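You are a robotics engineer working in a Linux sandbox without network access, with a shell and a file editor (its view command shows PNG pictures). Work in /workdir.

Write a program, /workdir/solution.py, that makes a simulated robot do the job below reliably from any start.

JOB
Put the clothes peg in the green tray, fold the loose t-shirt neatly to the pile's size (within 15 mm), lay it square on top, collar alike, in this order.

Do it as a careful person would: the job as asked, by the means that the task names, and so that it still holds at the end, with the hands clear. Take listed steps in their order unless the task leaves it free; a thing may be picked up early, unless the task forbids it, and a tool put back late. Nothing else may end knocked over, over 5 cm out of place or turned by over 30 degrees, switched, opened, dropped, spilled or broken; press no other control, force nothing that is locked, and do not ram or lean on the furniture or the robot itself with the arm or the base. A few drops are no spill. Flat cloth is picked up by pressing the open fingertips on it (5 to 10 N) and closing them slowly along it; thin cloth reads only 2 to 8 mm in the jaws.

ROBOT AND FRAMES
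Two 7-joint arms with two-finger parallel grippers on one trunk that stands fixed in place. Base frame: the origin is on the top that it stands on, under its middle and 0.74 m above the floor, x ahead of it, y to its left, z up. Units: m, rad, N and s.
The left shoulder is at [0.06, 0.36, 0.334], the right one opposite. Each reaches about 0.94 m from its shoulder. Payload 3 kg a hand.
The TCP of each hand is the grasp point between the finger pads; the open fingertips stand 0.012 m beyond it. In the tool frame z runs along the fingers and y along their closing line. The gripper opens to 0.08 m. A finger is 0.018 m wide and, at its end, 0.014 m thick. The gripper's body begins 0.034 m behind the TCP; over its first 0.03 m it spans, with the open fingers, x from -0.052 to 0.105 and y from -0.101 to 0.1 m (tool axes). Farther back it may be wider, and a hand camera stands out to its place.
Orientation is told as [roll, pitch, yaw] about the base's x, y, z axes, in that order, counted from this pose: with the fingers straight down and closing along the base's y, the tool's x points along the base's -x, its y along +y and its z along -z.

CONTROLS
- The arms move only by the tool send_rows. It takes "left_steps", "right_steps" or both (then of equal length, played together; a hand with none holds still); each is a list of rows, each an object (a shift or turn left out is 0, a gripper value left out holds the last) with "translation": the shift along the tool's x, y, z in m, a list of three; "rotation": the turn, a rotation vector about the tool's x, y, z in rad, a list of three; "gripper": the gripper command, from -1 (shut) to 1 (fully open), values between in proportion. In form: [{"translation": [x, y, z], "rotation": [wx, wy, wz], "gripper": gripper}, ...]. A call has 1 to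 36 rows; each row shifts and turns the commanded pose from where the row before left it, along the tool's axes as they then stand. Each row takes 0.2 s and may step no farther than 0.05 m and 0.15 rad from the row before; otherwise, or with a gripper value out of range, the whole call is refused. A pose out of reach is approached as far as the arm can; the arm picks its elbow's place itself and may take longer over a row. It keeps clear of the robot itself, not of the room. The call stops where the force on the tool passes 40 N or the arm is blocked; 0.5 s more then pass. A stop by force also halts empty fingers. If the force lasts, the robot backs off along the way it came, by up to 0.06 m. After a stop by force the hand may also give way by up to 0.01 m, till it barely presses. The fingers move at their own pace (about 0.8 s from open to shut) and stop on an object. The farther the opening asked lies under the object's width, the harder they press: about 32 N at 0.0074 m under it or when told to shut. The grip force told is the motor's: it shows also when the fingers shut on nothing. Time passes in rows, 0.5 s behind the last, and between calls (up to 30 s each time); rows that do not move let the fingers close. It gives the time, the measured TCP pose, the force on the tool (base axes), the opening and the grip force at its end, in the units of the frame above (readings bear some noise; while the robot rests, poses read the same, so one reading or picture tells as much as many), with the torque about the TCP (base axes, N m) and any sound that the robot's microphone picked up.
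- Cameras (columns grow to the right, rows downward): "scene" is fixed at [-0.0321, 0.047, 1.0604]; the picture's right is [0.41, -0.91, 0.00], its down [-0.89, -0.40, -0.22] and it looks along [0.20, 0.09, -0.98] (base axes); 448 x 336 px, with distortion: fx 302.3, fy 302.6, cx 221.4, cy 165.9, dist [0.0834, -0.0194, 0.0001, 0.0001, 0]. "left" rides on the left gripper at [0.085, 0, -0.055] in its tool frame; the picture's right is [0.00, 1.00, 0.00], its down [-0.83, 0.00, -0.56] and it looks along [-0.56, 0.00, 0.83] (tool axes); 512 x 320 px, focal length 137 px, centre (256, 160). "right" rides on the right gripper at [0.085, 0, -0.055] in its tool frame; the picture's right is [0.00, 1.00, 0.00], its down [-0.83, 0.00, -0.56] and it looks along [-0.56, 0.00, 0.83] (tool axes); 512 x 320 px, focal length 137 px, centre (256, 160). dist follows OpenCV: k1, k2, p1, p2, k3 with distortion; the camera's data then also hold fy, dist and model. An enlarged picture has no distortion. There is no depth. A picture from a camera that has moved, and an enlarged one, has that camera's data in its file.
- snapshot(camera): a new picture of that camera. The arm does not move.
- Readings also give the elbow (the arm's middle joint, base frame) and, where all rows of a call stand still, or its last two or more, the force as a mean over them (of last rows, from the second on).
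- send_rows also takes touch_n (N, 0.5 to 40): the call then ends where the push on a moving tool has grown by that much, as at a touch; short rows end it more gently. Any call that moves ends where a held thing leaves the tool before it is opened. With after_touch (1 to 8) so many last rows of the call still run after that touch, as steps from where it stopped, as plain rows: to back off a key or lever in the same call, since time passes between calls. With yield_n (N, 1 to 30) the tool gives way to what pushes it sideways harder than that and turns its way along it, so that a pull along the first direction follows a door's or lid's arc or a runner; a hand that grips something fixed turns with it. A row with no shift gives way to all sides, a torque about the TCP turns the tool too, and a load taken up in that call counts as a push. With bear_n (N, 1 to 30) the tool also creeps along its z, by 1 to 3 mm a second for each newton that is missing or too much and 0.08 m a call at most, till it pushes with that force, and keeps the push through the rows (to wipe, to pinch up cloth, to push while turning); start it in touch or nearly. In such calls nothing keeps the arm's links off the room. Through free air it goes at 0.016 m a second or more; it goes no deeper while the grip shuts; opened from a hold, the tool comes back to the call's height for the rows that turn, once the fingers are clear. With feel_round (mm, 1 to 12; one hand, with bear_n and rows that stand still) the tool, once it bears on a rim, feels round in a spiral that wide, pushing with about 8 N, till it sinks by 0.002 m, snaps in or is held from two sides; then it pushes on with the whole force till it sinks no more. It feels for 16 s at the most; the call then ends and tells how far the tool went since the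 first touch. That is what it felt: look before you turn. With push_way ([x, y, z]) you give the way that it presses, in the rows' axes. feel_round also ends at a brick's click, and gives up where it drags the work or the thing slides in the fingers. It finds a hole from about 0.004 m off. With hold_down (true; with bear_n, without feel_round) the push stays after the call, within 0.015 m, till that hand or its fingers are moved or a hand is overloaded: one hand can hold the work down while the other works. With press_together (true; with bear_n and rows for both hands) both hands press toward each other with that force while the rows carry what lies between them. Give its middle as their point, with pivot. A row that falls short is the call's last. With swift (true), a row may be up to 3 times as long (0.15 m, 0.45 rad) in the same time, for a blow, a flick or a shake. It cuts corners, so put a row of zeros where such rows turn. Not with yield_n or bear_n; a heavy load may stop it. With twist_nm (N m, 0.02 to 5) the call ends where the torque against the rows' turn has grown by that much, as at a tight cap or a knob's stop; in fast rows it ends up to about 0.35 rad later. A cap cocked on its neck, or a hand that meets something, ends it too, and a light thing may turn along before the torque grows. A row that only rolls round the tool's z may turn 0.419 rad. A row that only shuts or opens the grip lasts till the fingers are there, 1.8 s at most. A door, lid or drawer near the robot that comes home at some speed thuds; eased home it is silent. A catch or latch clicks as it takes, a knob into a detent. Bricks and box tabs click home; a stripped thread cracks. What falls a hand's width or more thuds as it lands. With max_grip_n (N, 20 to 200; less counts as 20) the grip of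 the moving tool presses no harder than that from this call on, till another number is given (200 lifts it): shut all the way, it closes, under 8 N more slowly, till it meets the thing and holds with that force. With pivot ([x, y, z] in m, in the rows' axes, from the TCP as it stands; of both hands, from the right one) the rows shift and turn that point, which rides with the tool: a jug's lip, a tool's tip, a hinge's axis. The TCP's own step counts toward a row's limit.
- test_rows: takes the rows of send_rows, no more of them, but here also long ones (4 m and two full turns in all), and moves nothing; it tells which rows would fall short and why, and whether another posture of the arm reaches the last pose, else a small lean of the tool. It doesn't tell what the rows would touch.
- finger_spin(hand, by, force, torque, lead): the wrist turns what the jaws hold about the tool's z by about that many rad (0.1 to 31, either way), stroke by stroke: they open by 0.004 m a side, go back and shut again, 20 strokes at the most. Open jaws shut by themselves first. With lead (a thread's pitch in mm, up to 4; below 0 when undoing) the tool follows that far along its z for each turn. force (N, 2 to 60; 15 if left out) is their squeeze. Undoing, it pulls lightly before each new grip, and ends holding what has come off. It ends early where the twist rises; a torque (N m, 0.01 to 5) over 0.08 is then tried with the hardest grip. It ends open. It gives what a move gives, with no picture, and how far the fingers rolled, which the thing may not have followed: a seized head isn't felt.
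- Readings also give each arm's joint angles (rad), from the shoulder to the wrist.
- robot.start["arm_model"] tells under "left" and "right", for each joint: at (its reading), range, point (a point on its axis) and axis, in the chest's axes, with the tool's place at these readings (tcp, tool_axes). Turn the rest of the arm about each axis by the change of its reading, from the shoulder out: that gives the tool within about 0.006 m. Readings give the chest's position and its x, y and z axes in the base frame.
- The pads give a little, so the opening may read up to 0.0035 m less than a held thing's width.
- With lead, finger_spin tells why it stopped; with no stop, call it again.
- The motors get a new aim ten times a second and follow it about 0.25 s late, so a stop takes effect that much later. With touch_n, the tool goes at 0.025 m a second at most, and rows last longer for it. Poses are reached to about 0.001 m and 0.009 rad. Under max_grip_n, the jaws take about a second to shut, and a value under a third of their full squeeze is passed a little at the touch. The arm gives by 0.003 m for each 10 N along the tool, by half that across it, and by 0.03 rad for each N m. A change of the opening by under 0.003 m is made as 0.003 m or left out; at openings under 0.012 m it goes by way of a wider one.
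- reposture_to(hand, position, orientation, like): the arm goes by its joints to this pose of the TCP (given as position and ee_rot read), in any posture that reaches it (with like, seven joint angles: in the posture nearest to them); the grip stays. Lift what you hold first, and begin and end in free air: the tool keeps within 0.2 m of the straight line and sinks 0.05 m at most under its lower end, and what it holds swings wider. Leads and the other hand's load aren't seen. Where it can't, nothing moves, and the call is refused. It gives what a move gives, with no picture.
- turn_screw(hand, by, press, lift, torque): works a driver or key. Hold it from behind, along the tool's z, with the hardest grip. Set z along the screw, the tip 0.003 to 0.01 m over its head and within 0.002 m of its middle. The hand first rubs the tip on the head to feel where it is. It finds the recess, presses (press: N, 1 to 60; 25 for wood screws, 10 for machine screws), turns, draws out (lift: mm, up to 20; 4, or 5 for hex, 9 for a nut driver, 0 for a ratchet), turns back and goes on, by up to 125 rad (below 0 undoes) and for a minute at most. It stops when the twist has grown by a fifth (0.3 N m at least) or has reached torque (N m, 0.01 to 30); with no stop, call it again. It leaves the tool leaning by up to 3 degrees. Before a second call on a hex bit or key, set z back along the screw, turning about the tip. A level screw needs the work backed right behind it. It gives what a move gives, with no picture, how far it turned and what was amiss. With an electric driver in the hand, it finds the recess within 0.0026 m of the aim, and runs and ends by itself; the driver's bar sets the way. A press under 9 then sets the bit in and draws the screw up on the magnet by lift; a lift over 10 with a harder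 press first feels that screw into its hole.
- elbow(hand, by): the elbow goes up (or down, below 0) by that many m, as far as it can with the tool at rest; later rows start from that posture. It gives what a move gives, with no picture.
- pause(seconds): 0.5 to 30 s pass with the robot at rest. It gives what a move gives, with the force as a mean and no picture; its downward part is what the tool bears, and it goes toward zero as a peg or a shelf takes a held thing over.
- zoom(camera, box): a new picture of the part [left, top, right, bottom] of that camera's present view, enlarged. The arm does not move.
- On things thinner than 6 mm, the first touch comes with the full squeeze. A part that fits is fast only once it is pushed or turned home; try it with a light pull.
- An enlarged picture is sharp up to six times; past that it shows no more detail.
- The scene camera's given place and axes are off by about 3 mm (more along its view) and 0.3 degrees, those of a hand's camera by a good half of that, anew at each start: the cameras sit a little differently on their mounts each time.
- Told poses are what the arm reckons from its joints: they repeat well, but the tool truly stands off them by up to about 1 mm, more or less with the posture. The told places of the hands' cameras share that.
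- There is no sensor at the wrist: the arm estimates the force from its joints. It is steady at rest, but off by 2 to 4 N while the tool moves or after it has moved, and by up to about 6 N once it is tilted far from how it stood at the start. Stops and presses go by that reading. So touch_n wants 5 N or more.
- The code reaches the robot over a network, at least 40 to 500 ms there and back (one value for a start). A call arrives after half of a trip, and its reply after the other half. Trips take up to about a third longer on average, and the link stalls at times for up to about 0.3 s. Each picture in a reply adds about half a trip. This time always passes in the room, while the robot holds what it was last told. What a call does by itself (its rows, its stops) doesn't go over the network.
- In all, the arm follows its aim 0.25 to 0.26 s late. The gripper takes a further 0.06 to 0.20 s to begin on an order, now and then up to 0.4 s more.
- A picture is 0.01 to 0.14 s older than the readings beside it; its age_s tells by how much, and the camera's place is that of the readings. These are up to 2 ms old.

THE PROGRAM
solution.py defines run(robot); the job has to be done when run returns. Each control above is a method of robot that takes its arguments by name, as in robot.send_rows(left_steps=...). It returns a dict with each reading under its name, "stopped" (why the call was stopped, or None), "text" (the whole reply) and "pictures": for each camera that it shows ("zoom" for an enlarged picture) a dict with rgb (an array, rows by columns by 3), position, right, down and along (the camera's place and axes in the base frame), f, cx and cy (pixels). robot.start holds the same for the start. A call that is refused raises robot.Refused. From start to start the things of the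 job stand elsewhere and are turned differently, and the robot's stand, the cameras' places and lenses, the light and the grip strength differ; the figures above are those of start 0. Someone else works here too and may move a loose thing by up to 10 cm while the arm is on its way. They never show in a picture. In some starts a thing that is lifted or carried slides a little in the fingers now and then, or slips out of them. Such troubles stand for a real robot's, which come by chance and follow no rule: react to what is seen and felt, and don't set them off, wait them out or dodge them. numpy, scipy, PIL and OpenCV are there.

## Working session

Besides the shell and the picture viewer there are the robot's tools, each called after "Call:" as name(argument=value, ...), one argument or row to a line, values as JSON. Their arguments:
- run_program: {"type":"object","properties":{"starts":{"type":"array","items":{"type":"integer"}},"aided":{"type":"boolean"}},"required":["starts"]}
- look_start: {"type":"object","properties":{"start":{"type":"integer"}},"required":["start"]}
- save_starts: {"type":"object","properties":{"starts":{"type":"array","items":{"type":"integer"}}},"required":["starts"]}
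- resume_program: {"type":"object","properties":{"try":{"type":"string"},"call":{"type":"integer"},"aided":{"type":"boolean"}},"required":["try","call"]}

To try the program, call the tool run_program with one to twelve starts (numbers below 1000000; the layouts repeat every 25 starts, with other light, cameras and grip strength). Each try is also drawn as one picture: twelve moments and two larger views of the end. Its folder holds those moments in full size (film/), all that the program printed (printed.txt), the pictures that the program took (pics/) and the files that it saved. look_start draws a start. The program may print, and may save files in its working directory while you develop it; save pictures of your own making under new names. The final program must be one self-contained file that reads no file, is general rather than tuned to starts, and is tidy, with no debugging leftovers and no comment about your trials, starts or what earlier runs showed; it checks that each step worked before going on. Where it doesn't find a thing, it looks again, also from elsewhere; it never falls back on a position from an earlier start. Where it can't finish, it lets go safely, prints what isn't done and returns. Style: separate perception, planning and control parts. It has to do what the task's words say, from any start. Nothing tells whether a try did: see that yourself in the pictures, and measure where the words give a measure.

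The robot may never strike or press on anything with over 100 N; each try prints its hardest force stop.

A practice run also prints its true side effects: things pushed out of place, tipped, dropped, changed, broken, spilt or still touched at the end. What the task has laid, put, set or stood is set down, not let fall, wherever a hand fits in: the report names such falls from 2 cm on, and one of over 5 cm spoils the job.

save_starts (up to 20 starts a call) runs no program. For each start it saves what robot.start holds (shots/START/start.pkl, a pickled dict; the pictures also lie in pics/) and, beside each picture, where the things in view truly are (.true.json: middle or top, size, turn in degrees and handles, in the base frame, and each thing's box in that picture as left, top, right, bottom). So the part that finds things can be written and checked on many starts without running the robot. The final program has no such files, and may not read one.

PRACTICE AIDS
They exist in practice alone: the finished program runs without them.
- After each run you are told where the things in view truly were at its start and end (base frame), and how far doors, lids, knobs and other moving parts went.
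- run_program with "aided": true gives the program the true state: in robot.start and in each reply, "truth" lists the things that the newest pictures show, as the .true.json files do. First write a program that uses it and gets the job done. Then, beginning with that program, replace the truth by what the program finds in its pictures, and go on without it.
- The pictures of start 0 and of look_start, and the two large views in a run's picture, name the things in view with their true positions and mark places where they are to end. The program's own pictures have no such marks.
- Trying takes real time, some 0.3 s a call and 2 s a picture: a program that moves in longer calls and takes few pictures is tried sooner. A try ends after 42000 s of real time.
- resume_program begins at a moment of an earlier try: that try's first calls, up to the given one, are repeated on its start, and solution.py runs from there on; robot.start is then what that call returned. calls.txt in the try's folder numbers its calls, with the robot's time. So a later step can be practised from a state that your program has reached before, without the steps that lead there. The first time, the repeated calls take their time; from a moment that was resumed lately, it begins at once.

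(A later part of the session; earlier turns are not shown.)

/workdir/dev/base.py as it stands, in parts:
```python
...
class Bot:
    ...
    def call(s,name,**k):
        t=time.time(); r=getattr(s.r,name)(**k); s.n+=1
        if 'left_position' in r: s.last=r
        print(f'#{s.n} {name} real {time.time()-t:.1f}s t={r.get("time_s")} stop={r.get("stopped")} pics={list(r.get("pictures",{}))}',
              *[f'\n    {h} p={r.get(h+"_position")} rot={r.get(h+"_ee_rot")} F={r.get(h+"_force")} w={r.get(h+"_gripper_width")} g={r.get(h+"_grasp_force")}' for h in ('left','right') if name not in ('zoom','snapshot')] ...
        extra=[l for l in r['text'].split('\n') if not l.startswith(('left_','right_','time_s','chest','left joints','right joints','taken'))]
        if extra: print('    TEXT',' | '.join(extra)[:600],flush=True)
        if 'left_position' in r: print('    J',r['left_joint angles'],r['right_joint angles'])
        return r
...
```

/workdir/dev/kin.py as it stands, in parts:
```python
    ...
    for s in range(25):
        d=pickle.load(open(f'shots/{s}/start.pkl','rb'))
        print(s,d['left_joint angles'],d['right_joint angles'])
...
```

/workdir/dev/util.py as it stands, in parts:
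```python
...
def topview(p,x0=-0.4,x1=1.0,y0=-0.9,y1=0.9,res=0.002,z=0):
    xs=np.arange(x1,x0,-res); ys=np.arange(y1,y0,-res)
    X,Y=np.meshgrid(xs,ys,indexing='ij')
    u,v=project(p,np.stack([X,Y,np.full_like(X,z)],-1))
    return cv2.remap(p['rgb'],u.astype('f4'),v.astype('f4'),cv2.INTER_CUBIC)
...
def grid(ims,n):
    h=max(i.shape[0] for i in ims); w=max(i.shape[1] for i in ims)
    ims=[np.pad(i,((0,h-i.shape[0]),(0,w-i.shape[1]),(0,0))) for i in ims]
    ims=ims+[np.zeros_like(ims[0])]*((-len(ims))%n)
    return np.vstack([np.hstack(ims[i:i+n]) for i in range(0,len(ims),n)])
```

View /workdir/dev/a.png

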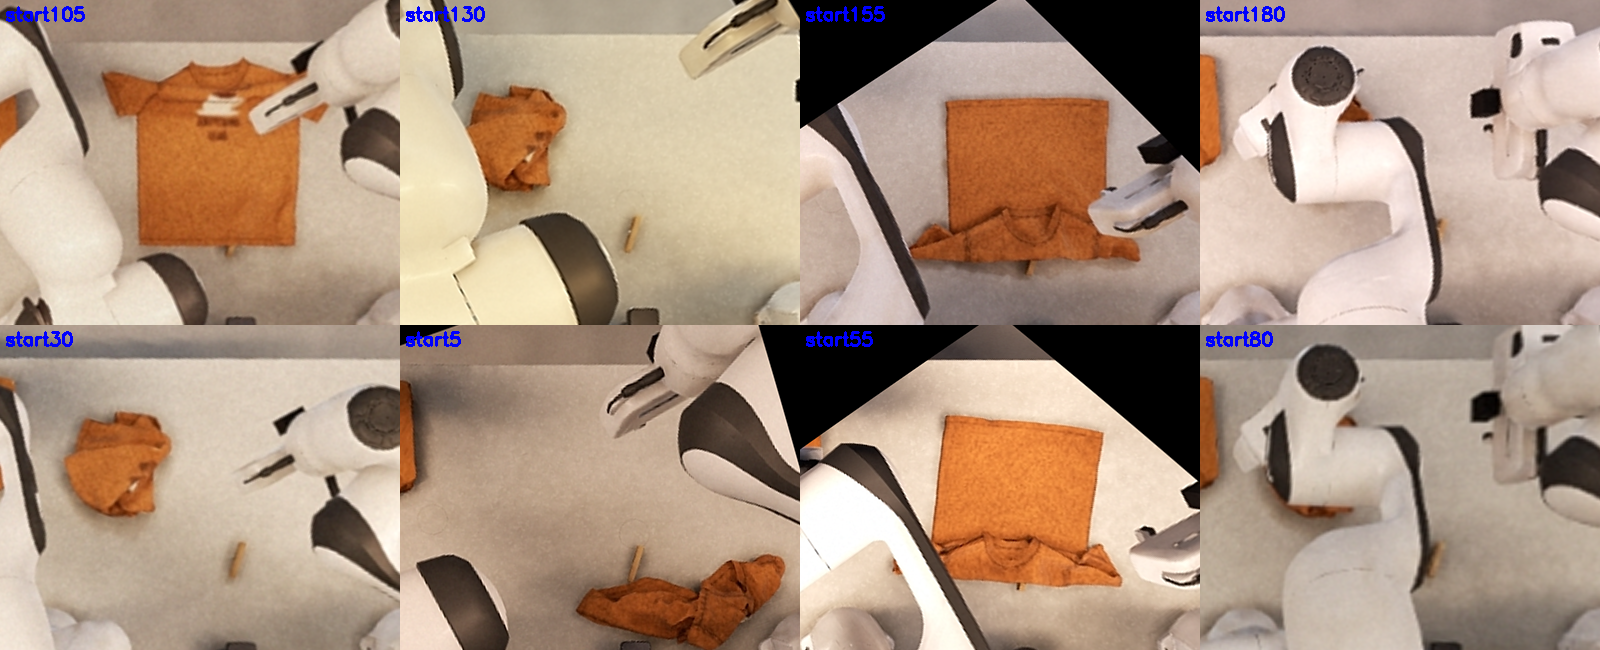

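```bash
cd /workdir && sed -n '/^def run(/,$p' runs/008_start55/solution.py | cut -c1-260; for s in 5 30 80 105 130 155 180 55; do echo == $s; tail -3 runs/008_start$s/printed.txt | cut -c1-200; done; grep "folded" runs/028_start55/log.txt
```

```text
def run(robot):
    b=Bot(robot); s=startno(); v=s//25; t=cloth(robot.start); P=Pose
    q=from0(t,(0.232,0.045)); d=from0(t,(0.22,0.032))-q
    yaw=near_yaw(heading(d)+(np.pi/2 if v%2 else 0),azimuth('left',q)-0.3)
    b.upright('right',P([0.52,-0.3,0.35],0.5))
    b.go({'left':[P([*q,0.15],yaw),P([*q,0.02],yaw)]},grip=0.035)
    if v<4: b.pinch(['left'],0.035)
    else:
        b.go({'left':[P([*q,0.0150],yaw)]}); b.pinch_pos(['left'],0.035)
    X=0.42
    b.go({'left':[P([*q,0.35],yaw),P([X,0.0,0.58],yaw),P([X,-0.02,0.52],yaw),P([X,0.30,0.22],yaw)]},step=0.04)
    b.go({'right':[P([X,0.02,0.30],1.57)]},grip=0.035)
    b.call('zoom',camera='right',box=[128,0,384,160]); r=b.call('snapshot',camera='scene')
    oc=np.array(cloth(r)['own_corners']); g=oc[2,:2]+[0,0.004]
    yr=1.57 if v%2 else 0
    b.go({'right':[P([*g,0.10],yr),P([*g,0.021],yr)]})
    if v<4: b.pinch(['right'],0.035)
    else:
        b.go({'right':[P([*g,0.0150],yr)]}); b.pinch_pos(['right'],0.035)
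    yl=near_yaw(1.57 if v%2 else 0,yaw)
    away=(v//2)%2==0
    x0=0.26 if away else 0.50
    b.go({'right':[P([*g,0.25],yr),P([x0,-0.2,0.44],yr)],'left':[P([X,0.26,0.3],yl),P([x0,0.24,0.44],yl)]})
    f0=None
    for i in range(7):
        r=b.go({'right':[P([x0,-0.2-0.0075*(i+1),0.44],yr)]*2,'left':[P([x0,0.24+0.0075*(i+1),0.44],yl)]*2})
        f=(r['right_force'][1]-r['left_force'][1])/2; log('SEP',r['left_position'][1]-r['right_position'][1],f)
        f0=f if f0 is None else f0
        if f>f0+1.5: break
    y1,y2=r['left_position'][1]-0.005,r['right_position'][1]+0.005
    pts=[(0.16,0.42),(0.16,0.33),(0.50,0.07),(0.55,0.025)] if away else [(0.60,0.42),(0.60,0.33),(0.26,0.07),(0.21,0.025)]
    b.go({'right':[P([x,y2,z],yr) for x,z in pts],'left':[P([x,y1,z],yl) for x,z in pts]},step=0.03)
    b.grip(HANDS,0.04); x=pts[-1][0]
    b.go({'right':[P([x,y2,0.15],yr),P([0.38,0.02,0.42],0.5)],'left':[P([x,y1,0.15],yl),P([0.45,0.55,0.3],yl)]},grip={'right':0.08})
    b.call('snapshot',camera='right'); b.call('zoom',camera='right',box=[96,0,416,200]); b.call('snapshot',camera='scene')
    for box in ([128,0,256,80],[256,0,384,80],[128,80,256,160],[256,80,384,160]): b.call('zoom',camera='right',box=box)
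== 5
== 30
== 80
    if worst<-0.02: raise Trouble('wall')
                    ^^^^^^^^^^^^^^^^^^^^^
<run_path>.Trouble: wall
== 105
== 130
== 155
== 180
    if worst<-0.02: raise Trouble('wall')
                    ^^^^^^^^^^^^^^^^^^^^^
<run_path>.Trouble: wall
== 55
[{'name': 'folded orange t-shirt', 'centre': [0.477, 0.262, 0.031], 'size': [0.189, 0.229, 0.021], 'yaw': 93.0, 'tilt': 0, 'foot_top_z': [0.021, 0.042]}, {'name': 'folded orange t-shirt', 'centre': [0.464, 0.265, 0.01], 'size': [0.189, 0.229, 0.021], 'yaw': 91.0, 'tilt': 0, 'foot_top_z': [-0.002, 0.022]}]
```

```bash
cd /workdir && grep -v "^    TEXT" runs/008_start55/log.txt | cut -c1-190 | head -90
```

```text
#1 reposture_to real 2.0s t=2.5 stop=None
    left p=[0.3311, 0.454, 0.3505] rot=[0.0, 0.0, 0.0] F=[0.0, -0.2, 0.1] w=0.0799 g=0.0 J=[-0.344, -0.881, 0.009, 2.768, 0.007, 1.255, -0.34]
    right p=[0.52, -0.3005, 0.3501] rot=[0.003, -0.004, 0.499] F=[0.8, 0.6, 0.4] w=0.0799 g=0.1 J=[0.171, -0.265, -0.042, 2.314, -0.007, 1.091, -0.365]
    cloth [[0.438, 0.27, 0.003], [0.402, 0.219, 0.002], [0.346, 0.267, 0.001], [0.494, 0.143, 0.002]] neck [0.378, 0.174, 0.002] open 0.22 top 0.065
   wall left 0.003 pred [ 0.13  0.49  0.23  2.41 -0.4   0.28 -0.3 ]
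#2 send_rows real 13.1s t=5.5 stop=None
    left p=[0.4962, 0.1606, 0.0212] rot=[0.0, -0.002, -1.024] F=[-1.1, 1.3, 0.5] w=0.0349 g=0.2 J=[0.162, 0.48, 0.206, 2.412, -0.354, 0.272, -0.337]
    right p=[0.5203, -0.3, 0.3502] rot=[0.003, -0.004, 0.499] F=[0.5, 0.8, 0.9] w=0.0799 g=0.0 J=[0.171, -0.265, -0.04, 2.314, -0.009, 1.091, -0.363]
    cloth [[0.438, 0.27, 0.003], [0.402, 0.219, 0.002], [0.346, 0.267, 0.001], [0.493, 0.144, 0.001]] neck [0.378, 0.174, 0.002] open 0.22 top 0.064
#3 send_rows real 142.1s t=12.8 stop=None
    left p=[0.4971, 0.1605, 0.0182] rot=[-0.005, -0.003, -1.024] F=[-1.2, 0.6, 7.1] w=0.0018 g=19.3 J=[0.155, 0.492, 0.211, 2.407, -0.351, 0.269, -0.344]
    right p=[0.5203, -0.3001, 0.3502] rot=[0.003, -0.004, 0.499] F=[0.6, 0.6, 0.8] w=0.0799 g=0.1 J=[0.171, -0.265, -0.042, 2.314, -0.007, 1.091, -0.363]
    cloth [[0.44, 0.272, 0.003], [0.402, 0.219, 0.002], [0.346, 0.267, 0.001], [0.507, 0.153, 0.001]] neck [0.38, 0.175, 0.002] open 0.22 top 0.063
   wall left 0.084 pred [-0.07 -0.39  0.26  2.79  0.14  0.74 -0.96]
#4 send_rows real 68.1s t=19.5 stop=None
    left p=[0.4182, 0.3003, 0.2171] rot=[0.002, 0.002, -1.016] F=[-0.1, -0.2, -1.6] w=0.0018 g=19.7 J=[-0.007, -0.384, 0.188, 2.8, 0.103, 0.723, -0.925]
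    right p=[0.5203, -0.3001, 0.3501] rot=[0.003, -0.004, 0.499] F=[-0.6, 0.3, 0.2] w=0.0799 g=0.1 J=[0.171, -0.265, -0.042, 2.314, -0.007, 1.091, -0.363]
    cloth [[0.525, 0.081, 0.017], [0.38, 0.003, 0.002], [0.363, -0.002, 0.001], [0.423, 0.285, 0.201]] neck [0.478, 0.149, 0.022] open 0.29 top 0.21
   wall right 0.146 pred [ 0.55 -0.04  0.27  2.2   0.01  0.98 -0.77]
#5 send_rows real 25.1s t=22.0 stop=None
    left p=[0.4181, 0.2998, 0.2173] rot=[0.004, 0.003, -1.016] F=[-0.1, -0.1, -1.4] w=0.0018 g=19.7 J=[-0.007, -0.386, 0.19, 2.798, 0.101, 0.724, -0.922]
    right p=[0.419, 0.0203, 0.2985] rot=[0.0, 0.007, 1.571] F=[-1.0, -0.7, -0.3] w=0.0349 g=0.0 J=[0.539, -0.037, 0.274, 2.199, 0.005, 0.981, -0.759]
    cloth [[0.524, 0.082, 0.017], [0.38, 0.003, 0.002], [0.363, -0.002, 0.001], [0.422, 0.285, 0.201]] neck [0.478, 0.15, 0.021] open 0.29 top 0.21
#6 zoom real 1.7s t=None stop=None
#7 snapshot real 2.2s t=None stop=None
   wall right 0.215 pred [ 0.71  0.46  0.13  2.44 -0.23  0.25  1.04]
#8 send_rows real 31.8s t=26.3 stop=None
    left p=[0.4181, 0.2998, 0.2173] rot=[0.004, 0.003, -1.016] F=[-0.2, -0.1, -1.3] w=0.0018 g=19.2 J=[-0.007, -0.386, 0.19, 2.798, 0.099, 0.724, -0.922]
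    right p=[0.3628, 0.0018, 0.0214] rot=[0.0, 0.003, 0.0] F=[-3.5, -1.1, 1.8] w=0.0347 g=0.0 J=[0.709, 0.459, 0.126, 2.442, -0.216, 0.25, 1.031]
    cloth [[0.523, 0.081, 0.018], [0.381, 0.003, 0.001], [0.361, 0.0, 0.001], [0.422, 0.285, 0.201]] neck [0.477, 0.148, 0.022] open 0.3 top 0.21
#9 send_rows real 52.3s t=29.2 stop=None
    left p=[0.4181, 0.2998, 0.2173] rot=[0.004, 0.003, -1.016] F=[-0.2, -0.1, -1.3] w=0.0018 g=19.5 J=[-0.007, -0.384, 0.19, 2.798, 0.101, 0.724, -0.922]
    right p=[0.363, 0.0026, 0.0173] rot=[0.01, 0.002, 0.003] F=[-0.7, -0.5, 6.6] w=0.0025 g=36.4 J=[0.707, 0.473, 0.126, 2.442, -0.218, 0.23, 1.026]
    cloth [[0.524, 0.082, 0.019], [0.384, -0.002, 0.001], [0.359, 0.001, 0.001], [0.422, 0.285, 0.201]] neck [0.473, 0.143, 0.024] open 0.3 top 0.21
   wall right 0.142 pred [ 0.39 -0.29 -0.04  2.11 -0.01  1.33  0.36]
   wall left 0.07 pred [-0.2  -0.36  0.4   2.14  0.14  1.34  0.14]
#10 send_rows real 52.2s t=33.0 stop=None
    left p=[0.4999, 0.2397, 0.4404] rot=[0.0, 0.005, -0.009] F=[-0.9, -0.5, -3.2] w=0.0016 g=18.6 J=[-0.202, -0.361, 0.403, 2.138, 0.143, 1.344, 0.136]
    right p=[0.4997, -0.1984, 0.4381] rot=[-0.005, 0.0, 0.0] F=[-1.2, 1.1, 2.0] w=0.0025 g=37.0 J=[0.401, -0.291, -0.042, 2.112, -0.017, 1.323, 0.367]
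    cloth [[0.53, 0.144, 0.09], [0.514, -0.159, 0.096], [0.488, -0.201, 0.41], [0.512, 0.234, 0.428]] neck [0.545, -0.008, 0.333] open 0.17 top 0.434
   wall right 0.143 pred [ 0.39 -0.3  -0.05  2.12 -0.02  1.33  0.35]
   wall left 0.119 pred [-0.21 -0.37  0.39  2.15  0.14  1.34  0.13]
#11 send_rows real 9.5s t=34.1 stop=None
    left p=[0.5001, 0.2471, 0.4397] rot=[-0.005, -0.005, 0.005] F=[0.0, -1.0, -3.2] w=0.0016 g=18.4 J=[-0.208, -0.37, 0.391, 2.152, 0.147, 1.332, 0.131]
    right p=[0.4998, -0.2076, 0.4404] rot=[-0.005, 0.0, 0.0] F=[-0.6, 2.1, -0.1] w=0.0025 g=36.6 J=[0.394, -0.302, -0.051, 2.117, -0.021, 1.328, 0.351]
    cloth [[0.514, 0.142, 0.097], [0.509, -0.159, 0.104], [0.488, -0.208, 0.412], [0.512, 0.242, 0.428]] neck [0.56, -0.006, 0.355] open 0.19 top 0.436
SEP 0.4547 1.55
   wall right 0.141 pred [ 0.39 -0.31 -0.06  2.12 -0.02  1.33  0.33]
   wall left 0.118 pred [-0.21 -0.37  0.38  2.15  0.14  1.34  0.11]
#12 send_rows real 9.4s t=35.2 stop=None
    left p=[0.4999, 0.2547, 0.4401] rot=[0.002, 0.0, 0.005] F=[-1.0, -1.5, -2.9] w=0.0016 g=17.8 J=[-0.211, -0.372, 0.382, 2.152, 0.138, 1.339, 0.12]
    right p=[0.4999, -0.2146, 0.4397] rot=[0.002, 0.005, 0.002] F=[-1.7, 2.1, 0.3] w=0.0025 g=36.6 J=[0.389, -0.307, -0.063, 2.122, -0.016, 1.33, 0.332]
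    cloth [[0.507, 0.144, 0.104], [0.498, -0.154, 0.109], [0.488, -0.214, 0.411], [0.511, 0.25, 0.429]] neck [0.56, -0.005, 0.371] open 0.19 top 0.436
SEP 0.4693 1.8
   wall right 0.139 pred [ 0.38 -0.32 -0.07  2.13 -0.02  1.33  0.32]
   wall left 0.117 pred [-0.22 -0.38  0.37  2.16  0.14  1.34  0.1 ]
#13 send_rows real 10.5s t=36.4 stop=None
    left p=[0.4999, 0.2629, 0.4397] rot=[0.0, 0.0, -0.005] F=[-1.2, -1.8, -1.6] w=0.0016 g=18.8 J=[-0.213, -0.375, 0.368, 2.159, 0.136, 1.337, 0.094]
    right p=[0.5006, -0.2219, 0.4405] rot=[0.001, -0.009, -0.005] F=[-1.8, 4.0, -0.3] w=0.0025 g=37.1 J=[0.382, -0.319, -0.066, 2.135, -0.023, 1.316, 0.328]
    cloth [[0.508, 0.144, 0.111], [0.497, -0.151, 0.115], [0.487, -0.219, 0.413], [0.509, 0.258, 0.419]] neck [0.557, -0.006, 0.384] open 0.2 top 0.439
SEP 0.4848 2.9
   wall right 0.137 pred [ 0.38 -0.32 -0.08  2.14 -0.03  1.33  0.31]
   wall left 0.116 pred [-0.22 -0.38  0.36  2.16  0.13  1.34  0.09]
#14 send_rows real 9.0s t=37.5 stop=None
    left p=[0.5, 0.2696, 0.44] rot=[-0.004, 0.0, 0.002] F=[-0.5, -4.7, -1.3] w=0.0018 g=19.7 J=[-0.218, -0.379, 0.358, 2.162, 0.138, 1.339, 0.086]
    right p=[0.4999, -0.2297, 0.4402] rot=[0.0, 0.003, 0.004] F=[-1.5, 4.9, 0.2] w=0.0025 g=36.7 J=[0.377, -0.321, -0.077, 2.135, -0.024, 1.332, 0.305]
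    cloth [[0.508, 0.144, 0.118], [0.494, -0.149, 0.121], [0.486, -0.225, 0.413], [0.508, 0.263, 0.42]] neck [0.56, -0.007, 0.402] open 0.21 top 0.439
SEP 0.49929999999999997 4.800000000000001
   wall right 0.154 pred [ 0.57  0.13  0.12  3.06 -0.1   0.28  0.8 ]
   wall left 0.129 pred [-0.13  0.16  0.56  3.06 -0.35  0.41  0.79]
#15 send_rows real 44.2s t=45.6 stop=None
    left p=[0.211, 0.2669, 0.0254] rot=[0.249, 0.359, 0.044] F=[-1.4, -1.5, 1.1] w=0.0018 g=19.6 J=[-1.272, -0.326, 2.161, 3.014, 0.819, 0.536, 0.023]
    right p=[0.2093, -0.2245, 0.026] rot=[-0.218, 0.239, -0.03] F=[-0.3, 3.9, 3.1] w=0.0025 g=36.3 J=[-0.703, -0.723, 1.96, 2.948, 1.344, 0.85, -0.122]
    cloth [[0.505, 0.158, 0.002], [0.507, -0.156, 0.003], [0.195, -0.219, 0.006], [0.212, 0.265, 0.004]] neck [0.272, -0.004, 0.017] open 0.75 top 0.037
#16 send_rows real 13.3s t=47.3 stop=None
    left p=[0.2113, 0.2668, 0.0259] rot=[0.248, 0.361, 0.045] F=[-2.1, 3.3, 1.8] w=0.0398 g=0.0 J=[-1.271, -0.323, 2.154, 3.014, 0.817, 0.538, 0.023]
    right p=[0.2088, -0.2249, 0.0253] rot=[-0.217, 0.236, -0.026] F=[-1.7, 0.4, 1.5] w=0.0394 g=0.1 J=[-0.702, -0.723, 1.963, 2.951, 1.351, 0.845, -0.127]
    cloth [[0.516, 0.162, 0.002], [0.483, -0.154, 0.004], [0.197, -0.182, 0.01], [0.211, 0.254, 0.003]] neck [0.267, 0.035, 0.015] open 0.74 top 0.036
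   wall right -0.011 pred [-0.5  -0.59  1.11  2.04  0.53  1.41 -0.05]
   wall left 0.088 pred [-0.88 -0.33  0.41  2.48  0.16  0.97 -0.58]
#17 send_rows real 12.4s t=51.0 stop=None
    left p=[0.4487, 0.5506, 0.301] rot=[0.005, 0.0, 0.0] F=[-2.3, 0.4, -0.9] w=0.0398 g=0.1 J=[-0.986, -0.354, 0.513, 2.485, 0.202, 0.976, -0.614]
    right p=[0.383, 0.0217, 0.4186] rot=[-0.005, 0.011, 0.494] F=[-1.2, -1.4, -1.1] w=0.0796 g=0.2 J=[-0.574, -0.642, 1.155, 2.016, 0.579, 1.456, -0.086]
    cloth [[0.516, 0.162, 0.002], [0.483, -0.154, 0.004], [0.192, -0.18, 0.009], [0.209, 0.262, 0.004]] neck [0.267, 0.035, 0.015] open 0.75 top 0.036
#18 snapshot real 0.9s t=None stop=None
#19 zoom real 0.6s t=None stop=None
#20 snapshot real 0.6s t=None stop=None
#21 zoom real 0.6s t=None stop=None
#22 zoom real 0.5s t=None stop=None
#23 zoom real 0.5s t=None stop=None
```

```bash
cd /workdir && python - <<'EOF'
import sys,glob; sys.path.insert(0,'dev')
from util import *
ims=[]
for s in [0,4,5,13]:
    st=pickle.load(open(f'shots/{s}/start.pkl','rb'))
    for c in ['scene','left','right']:
        im=topview(st['pictures'][c],-0.8,1.2,-1.1,1.1,0.0055,0)[:,:,::-1].copy(); cv2.putText(im,f'{s} {c}',(5,20),0,0.6,(255,0,0),2); ims.append(im)
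cv2.imwrite('dev/a.png',grid(ims,3))
print(st['pictures']['scene'].keys(), st['pictures']['left'].keys())
for s in range(25):
    st=pickle.load(open(f'shots/{s}/start.pkl','rb')); print(s,st['left_position'],st['right_position'],np.round(st['pictures']['scene']['position'],2))
EOF
```

```text
dict_keys(['position', 'right', 'down', 'along', 'f', 'cx', 'cy', 'fy', 'dist', 'model', 'age_s', 'rgb']) dict_keys(['position', 'right', 'down', 'along', 'f', 'cx', 'cy', 'age_s', 'rgb'])
0 [0.3531, 0.4924, 0.362] [0.5543, 0.0776, 0.2799] [-0.03  0.05  1.06]
1 [0.6012, -0.0177, 0.2678] [0.417, -0.5261, 0.3283] [0.35 0.07 1.08]
2 [0.359, 0.4996, 0.2671] [0.6761, 0.003, 0.261] [0.31 0.1  1.13]
3 [0.4179, 0.5175, 0.3626] [0.5809, 0.0421, 0.3022] [0.56 0.03 1.09]
4 [0.5786, -0.0947, 0.2806] [0.356, -0.3982, 0.3031] [ 0.42 -0.12  1.06]
5 [0.3006, 0.4437, 0.342] [0.5138, 0.0694, 0.2891] [0.09 0.19 1.09]
6 [0.3852, 0.4105, 0.2784] [0.6314, 0.065, 0.3086] [ 0.3  -0.01  1.1 ]
7 [0.4601, 0.4892, 0.3044] [0.5896, 0.014, 0.3303] [ 0.37 -0.1   1.09]
8 [0.4185, 0.5281, 0.3625] [0.5942, 0.0052, 0.3184] [0.47 0.17 1.08]
9 [0.3629, 0.4707, 0.3486] [0.578, 0.0215, 0.3143] [ 0.35 -0.06  1.14]
10 [0.439, 0.481, 0.3607] [0.565, 0.0036, 0.3515] [0.54 0.11 1.04]
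11 [0.3229, 0.4968, 0.3237] [0.5872, 0.0851, 0.2841] [-0.06 -0.13  1.06]
12 [0.4531, 0.4957, 0.3129] [0.5573, 0.0547, 0.3588] [0.13 0.04 1.1 ]
13 [0.3934, 0.5686, 0.3587] [0.4778, 0.0842, 0.2687] [0.21 0.06 1.1 ]
14 [0.341, 0.4956, 0.2664] [0.4849, 0.0126, 0.2957] [-0.05  0.04  1.  ]
15 [0.5946, -0.0595, 0.3214] [0.43, -0.4912, 0.2821] [ 0.1  -0.    1.03]
16 [0.3863, 0.5327, 0.3527] [0.5271, 0.0186, 0.3125] [0.58 0.1  1.07]
17 [0.3422, 0.5106, 0.2782] [0.4835, 0.0362, 0.296] [0.49 0.35 1.06]
18 [0.3674, 0.5625, 0.266] [0.6443, 0.0444, 0.2861] [0.63 0.23 1.07]
19 [0.4306, 0.4714, 0.3619] [0.5371, 0.0562, 0.2561] [ 0.21 -0.04  1.02]
20 [0.4311, 0.5214, 0.3514] [0.5488, 0.1098, 0.2949] [ 0.18 -0.03  1.13]
21 [0.5604, -0.094, 0.281] [0.3819, -0.5525, 0.2809] [ 0.59 -0.36  1.06]
22 [0.4664, 0.5, 0.3624] [0.5578, 0.0466, 0.3499] [ 0.24 -0.18  1.04]
23 [0.506, -0.0914, 0.3166] [0.3446, -0.4054, 0.3385] [ 0.38 -0.2   1.05]
24 [0.5981, -0.0321, 0.3224] [0.4351, -0.4118, 0.319] [-0.01 -0.09  1.01]
```

View /workdir/dev/a.png

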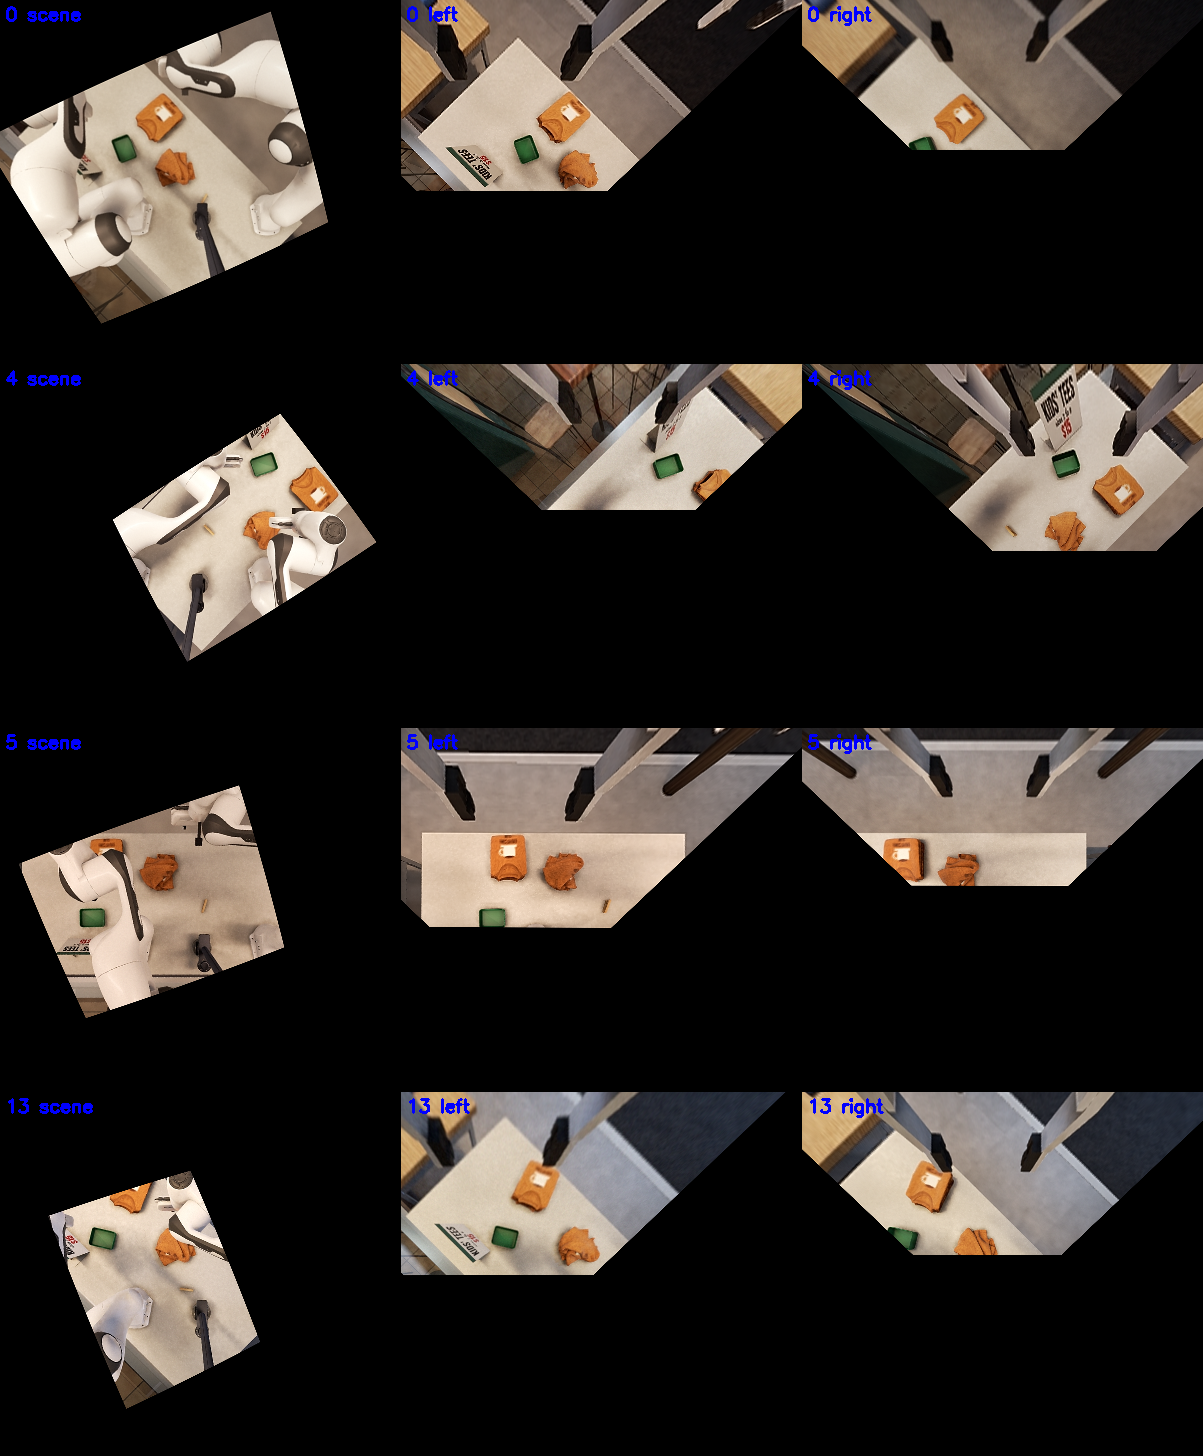

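```bash
cd /workdir && for s in 30 130 105 5; do echo == $s; grep -v "TEXT\|wall\|^    right" runs/008_start$s/log.txt | cut -c1-140 | sed -n '4,18p'; done; grep -n "def from0" -A6 runs/008_start55/solution.py; python - <<'EOF'
import sys,glob; sys.path.insert(0,'dev')
from util import *
st=pickle.load(open('shots/5/start.pkl','rb'))
im=topview(st['pictures']['left'],0.25,0.56,0.07,0.38,0.0005,0.004)[:,:,::-1].copy()
for q,c in (((0.4962,0.1606),(255,0,0)),((0.494,0.143),(0,255,0))): cv2.circle(im,(int((0.38-q[1])/0.0005),int((0.56-q[0])/0.0005)),4,c,-1)
cv2.imwrite('dev/a.png',im)
EOF
```

```text
== 30
#2 send_rows real 8.5s t=5.8 stop=None
    left p=[0.4966, 0.1597, 0.0207] rot=[-0.002, 0.002, 0.553] F=[-0.5, -1.5, 3.8] w=0.0347 g=0.3 J=[-0.033, 0.517, 0.368, 2.388, -0.592, 0.
    cloth [[0.438, 0.27, 0.003], [0.402, 0.219, 0.002], [0.346, 0.267, 0.001], [0.494, 0.143, 0.001]] neck [0.378, 0.174, 0.002] open 0.22 t
#3 send_rows real 80.2s t=9.1 stop=None
    left p=[0.4976, 0.1613, 0.0184] rot=[0.002, 0.0, 0.548] F=[-0.8, -0.1, 6.1] w=0.0 g=30.5 J=[-0.024, 0.522, 0.356, 2.384, -0.597, 0.316, 
    cloth [[0.44, 0.268, 0.001], [0.403, 0.217, 0.002], [0.346, 0.267, 0.001], [0.497, 0.14, 0.006]] neck [0.379, 0.172, 0.003] open 0.23 to
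#4 send_rows real 29.5s t=15.8 stop=None
    left p=[0.4188, 0.3008, 0.2155] rot=[-0.003, 0.0, 0.553] F=[-0.4, -2.2, 0.8] w=0.0 g=30.8 J=[-0.246, -0.408, 0.447, 2.796, 0.264, 0.733,
    cloth [[0.44, 0.268, 0.002], [0.403, 0.217, 0.002], [0.346, 0.267, 0.001], [0.496, 0.136, 0.007]] neck [0.379, 0.173, 0.003] open 0.22 t
#5 send_rows real 3.1s t=19.1 stop=None
    left p=[0.4191, 0.3, 0.2158] rot=[-0.002, -0.002, 0.555] F=[-0.4, -2.0, 0.9] w=0.0 g=31.2 J=[-0.248, -0.41, 0.449, 2.794, 0.262, 0.733, 
    cloth [[0.44, 0.268, 0.002], [0.403, 0.217, 0.002], [0.346, 0.267, 0.001], [0.496, 0.136, 0.007]] neck [0.379, 0.173, 0.003] open 0.22 t
#6 zoom real 0.7s t=None stop=None
#7 snapshot real 0.8s t=None stop=None
#8 send_rows real 1.6s t=21.4 stop=None
== 130
#2 send_rows real 12.3s t=5.7 stop=None
    left p=[0.4963, 0.1607, 0.021] rot=[0.005, 0.002, 0.552] F=[-1.5, -0.4, 2.5] w=0.035 g=0.3 J=[-0.091, 0.527, 0.417, 2.381, -0.656, 0.344
    cloth [[0.438, 0.27, 0.003], [0.402, 0.219, 0.002], [0.346, 0.267, 0.001], [0.494, 0.143, 0.001]] neck [0.378, 0.174, 0.002] open 0.22 t
#3 send_rows real 23.1s t=6.9 stop=None
    left p=[0.498, 0.1609, 0.0183] rot=[0.005, 0.004, 0.553] F=[-5.2, -0.8, 12.2] w=0.0352 g=1.2 J=[-0.086, 0.538, 0.41, 2.374, -0.658, 0.34
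    cloth [[0.438, 0.27, 0.002], [0.402, 0.219, 0.002], [0.346, 0.267, 0.001], [0.494, 0.143, 0.001]] neck [0.378, 0.174, 0.002] open 0.22 t
#4 send_rows real 132.9s t=13.7 stop=None
    left p=[0.4978, 0.1622, 0.0182] rot=[-0.002, -0.003, 0.548] F=[-3.1, 1.3, 10.3] w=0.0 g=4.9 J=[-0.079, 0.534, 0.4, 2.379, -0.67, 0.326, 
    cloth [[0.44, 0.269, 0.002], [0.403, 0.218, 0.002], [0.346, 0.267, 0.001], [0.494, 0.146, 0.005]] neck [0.379, 0.173, 0.003] open 0.22 t
#5 send_rows real 24.2s t=20.7 stop=None
    left p=[0.4193, 0.3007, 0.2149] rot=[-0.005, 0.002, 0.548] F=[-0.2, -1.2, 0.4] w=0.0 g=5.1 J=[-0.332, -0.422, 0.538, 2.791, 0.325, 0.744
    cloth [[0.439, 0.269, 0.002], [0.403, 0.218, 0.002], [0.346, 0.267, 0.001], [0.496, 0.14, 0.008]] neck [0.379, 0.173, 0.003] open 0.22 t
#6 send_rows real 2.3s t=23.5 stop=None
    left p=[0.4195, 0.3005, 0.2153] rot=[-0.005, 0.002, 0.548] F=[0.2, -1.2, 1.0] w=0.0 g=5.1 J=[-0.332, -0.422, 0.539, 2.789, 0.323, 0.744,
    cloth [[0.439, 0.269, 0.002], [0.403, 0.218, 0.002], [0.346, 0.267, 0.001], [0.496, 0.14, 0.008]] neck [0.379, 0.173, 0.003] open 0.22 t
== 105
#2 send_rows real 11.9s t=5.1 stop=None
    left p=[0.4964, 0.1612, 0.0204] rot=[-0.002, 0.004, -1.021] F=[0.9, -1.8, 0.4] w=0.0348 g=0.0 J=[0.206, 0.478, 0.171, 2.412, -0.297, 0.2
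    cloth [[0.438, 0.27, 0.003], [0.402, 0.219, 0.002], [0.346, 0.267, 0.001], [0.493, 0.144, 0.001]] neck [0.378, 0.174, 0.002] open 0.22 t
#3 send_rows real 22.6s t=6.0 stop=None
    left p=[0.4976, 0.1608, 0.0179] rot=[-0.001, -0.007, -1.021] F=[-2.5, -1.1, 8.2] w=0.0349 g=0.5 J=[0.202, 0.489, 0.171, 2.41, -0.298, 0.
    cloth [[0.438, 0.27, 0.002], [0.402, 0.219, 0.002], [0.346, 0.267, 0.001], [0.493, 0.144, 0.001]] neck [0.378, 0.174, 0.002] open 0.22 t
#4 send_rows real 57.1s t=8.4 stop=None
    left p=[0.4974, 0.1603, 0.0174] rot=[0.001, -0.002, -1.024] F=[-1.2, -4.3, 5.7] w=0.0016 g=22.2 J=[0.211, 0.489, 0.166, 2.407, -0.304, 0
    cloth [[0.44, 0.271, 0.003], [0.402, 0.219, 0.002], [0.346, 0.267, 0.001], [0.504, 0.151, 0.001]] neck [0.379, 0.175, 0.002] open 0.22 t
#5 send_rows real 82.5s t=15.0 stop=None
    left p=[0.4186, 0.3017, 0.216] rot=[-0.003, -0.004, -1.016] F=[-0.2, -2.3, -2.3] w=0.0016 g=21.7 J=[0.035, -0.379, 0.134, 2.8, 0.084, 0.
    cloth [[0.414, 0.111, 0.005], [0.419, -0.037, 0.002], [0.35, 0.017, 0.005], [0.418, 0.292, 0.201]] neck [0.441, 0.118, 0.035] open 0.28 
#6 send_rows real 33.1s t=18.2 stop=None
    left p=[0.4186, 0.3012, 0.2164] rot=[-0.003, -0.004, -1.016] F=[0.4, -1.5, -1.1] w=0.0016 g=22.5 J=[0.037, -0.379, 0.136, 2.798, 0.084, 
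    cloth [[0.414, 0.111, 0.005], [0.419, -0.037, 0.002], [0.35, 0.017, 0.004], [0.418, 0.291, 0.202]] neck [0.441, 0.118, 0.035] open 0.28 
== 5
#2 send_rows real 13.1s t=5.9 stop=None
    left p=[0.4961, 0.1614, 0.0213] rot=[-0.002, 0.0, -1.021] F=[-1.1, 0.5, 2.9] w=0.0355 g=0.1 J=[0.012, 0.503, 0.328, 2.396, -0.536, 0.307
    cloth [[0.438, 0.27, 0.003], [0.402, 0.219, 0.002], [0.346, 0.267, 0.001], [0.493, 0.143, 0.001]] neck [0.378, 0.174, 0.002] open 0.22 t
#3 send_rows real 71.0s t=8.9 stop=None
    left p=[0.4964, 0.1608, 0.019] rot=[-0.007, -0.001, -1.02] F=[-1.3, -0.2, 7.2] w=0.0018 g=22.2 J=[0.009, 0.513, 0.33, 2.393, -0.534, 0.3
    cloth [[0.44, 0.272, 0.003], [0.402, 0.219, 0.002], [0.346, 0.267, 0.001], [0.505, 0.152, 0.001]] neck [0.379, 0.175, 0.002] open 0.22 t
#4 send_rows real 95.0s t=15.8 stop=None
    left p=[0.4186, 0.3006, 0.2168] rot=[0.007, 0.002, -1.023] F=[0.5, 0.3, 1.1] w=0.0018 g=21.4 J=[-0.202, -0.408, 0.401, 2.798, 0.225, 0.7
    cloth [[0.481, 0.061, 0.028], [0.372, -0.008, 0.002], [0.361, 0.017, 0.001], [0.42, 0.287, 0.201]] neck [0.467, 0.139, 0.028] open 0.28 
#5 send_rows real 23.1s t=19.0 stop=None
    left p=[0.4186, 0.3005, 0.217] rot=[0.007, 0.002, -1.023] F=[0.5, 0.2, 1.2] w=0.0018 g=21.6 J=[-0.201, -0.408, 0.401, 2.798, 0.225, 0.73
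    cloth [[0.481, 0.061, 0.028], [0.372, -0.008, 0.002], [0.361, 0.017, 0.001], [0.42, 0.287, 0.202]] neck [0.467, 0.139, 0.028] open 0.28 
#6 zoom real 3.5s t=None stop=None
#7 snapshot real 3.5s t=None stop=None
#8 send_rows real 50.5s t=23.9 stop=None
275:def from0(t,xy):
276-    c=np.array(t['centre'])[:2]; a=heading(np.array(t['own_corners'][3])[:2]-c); c0=np.array([0.269,0.153]); a0=np.arctan2(0.043-0.153,0.214-0.269)
277-    return c+turn_2d(a-a0)@(np.array(xy)-c0)
278-def near_yaw(y,ref): return ref+wrap(y-ref,np.pi)
279-def run(robot):
280-    b=Bot(robot); s=startno(); v=s//25; t=cloth(robot.start); P=Pose
281-    q=from0(t,(0.232,0.045)); d=from0(t,(0.22,0.032))-q
```

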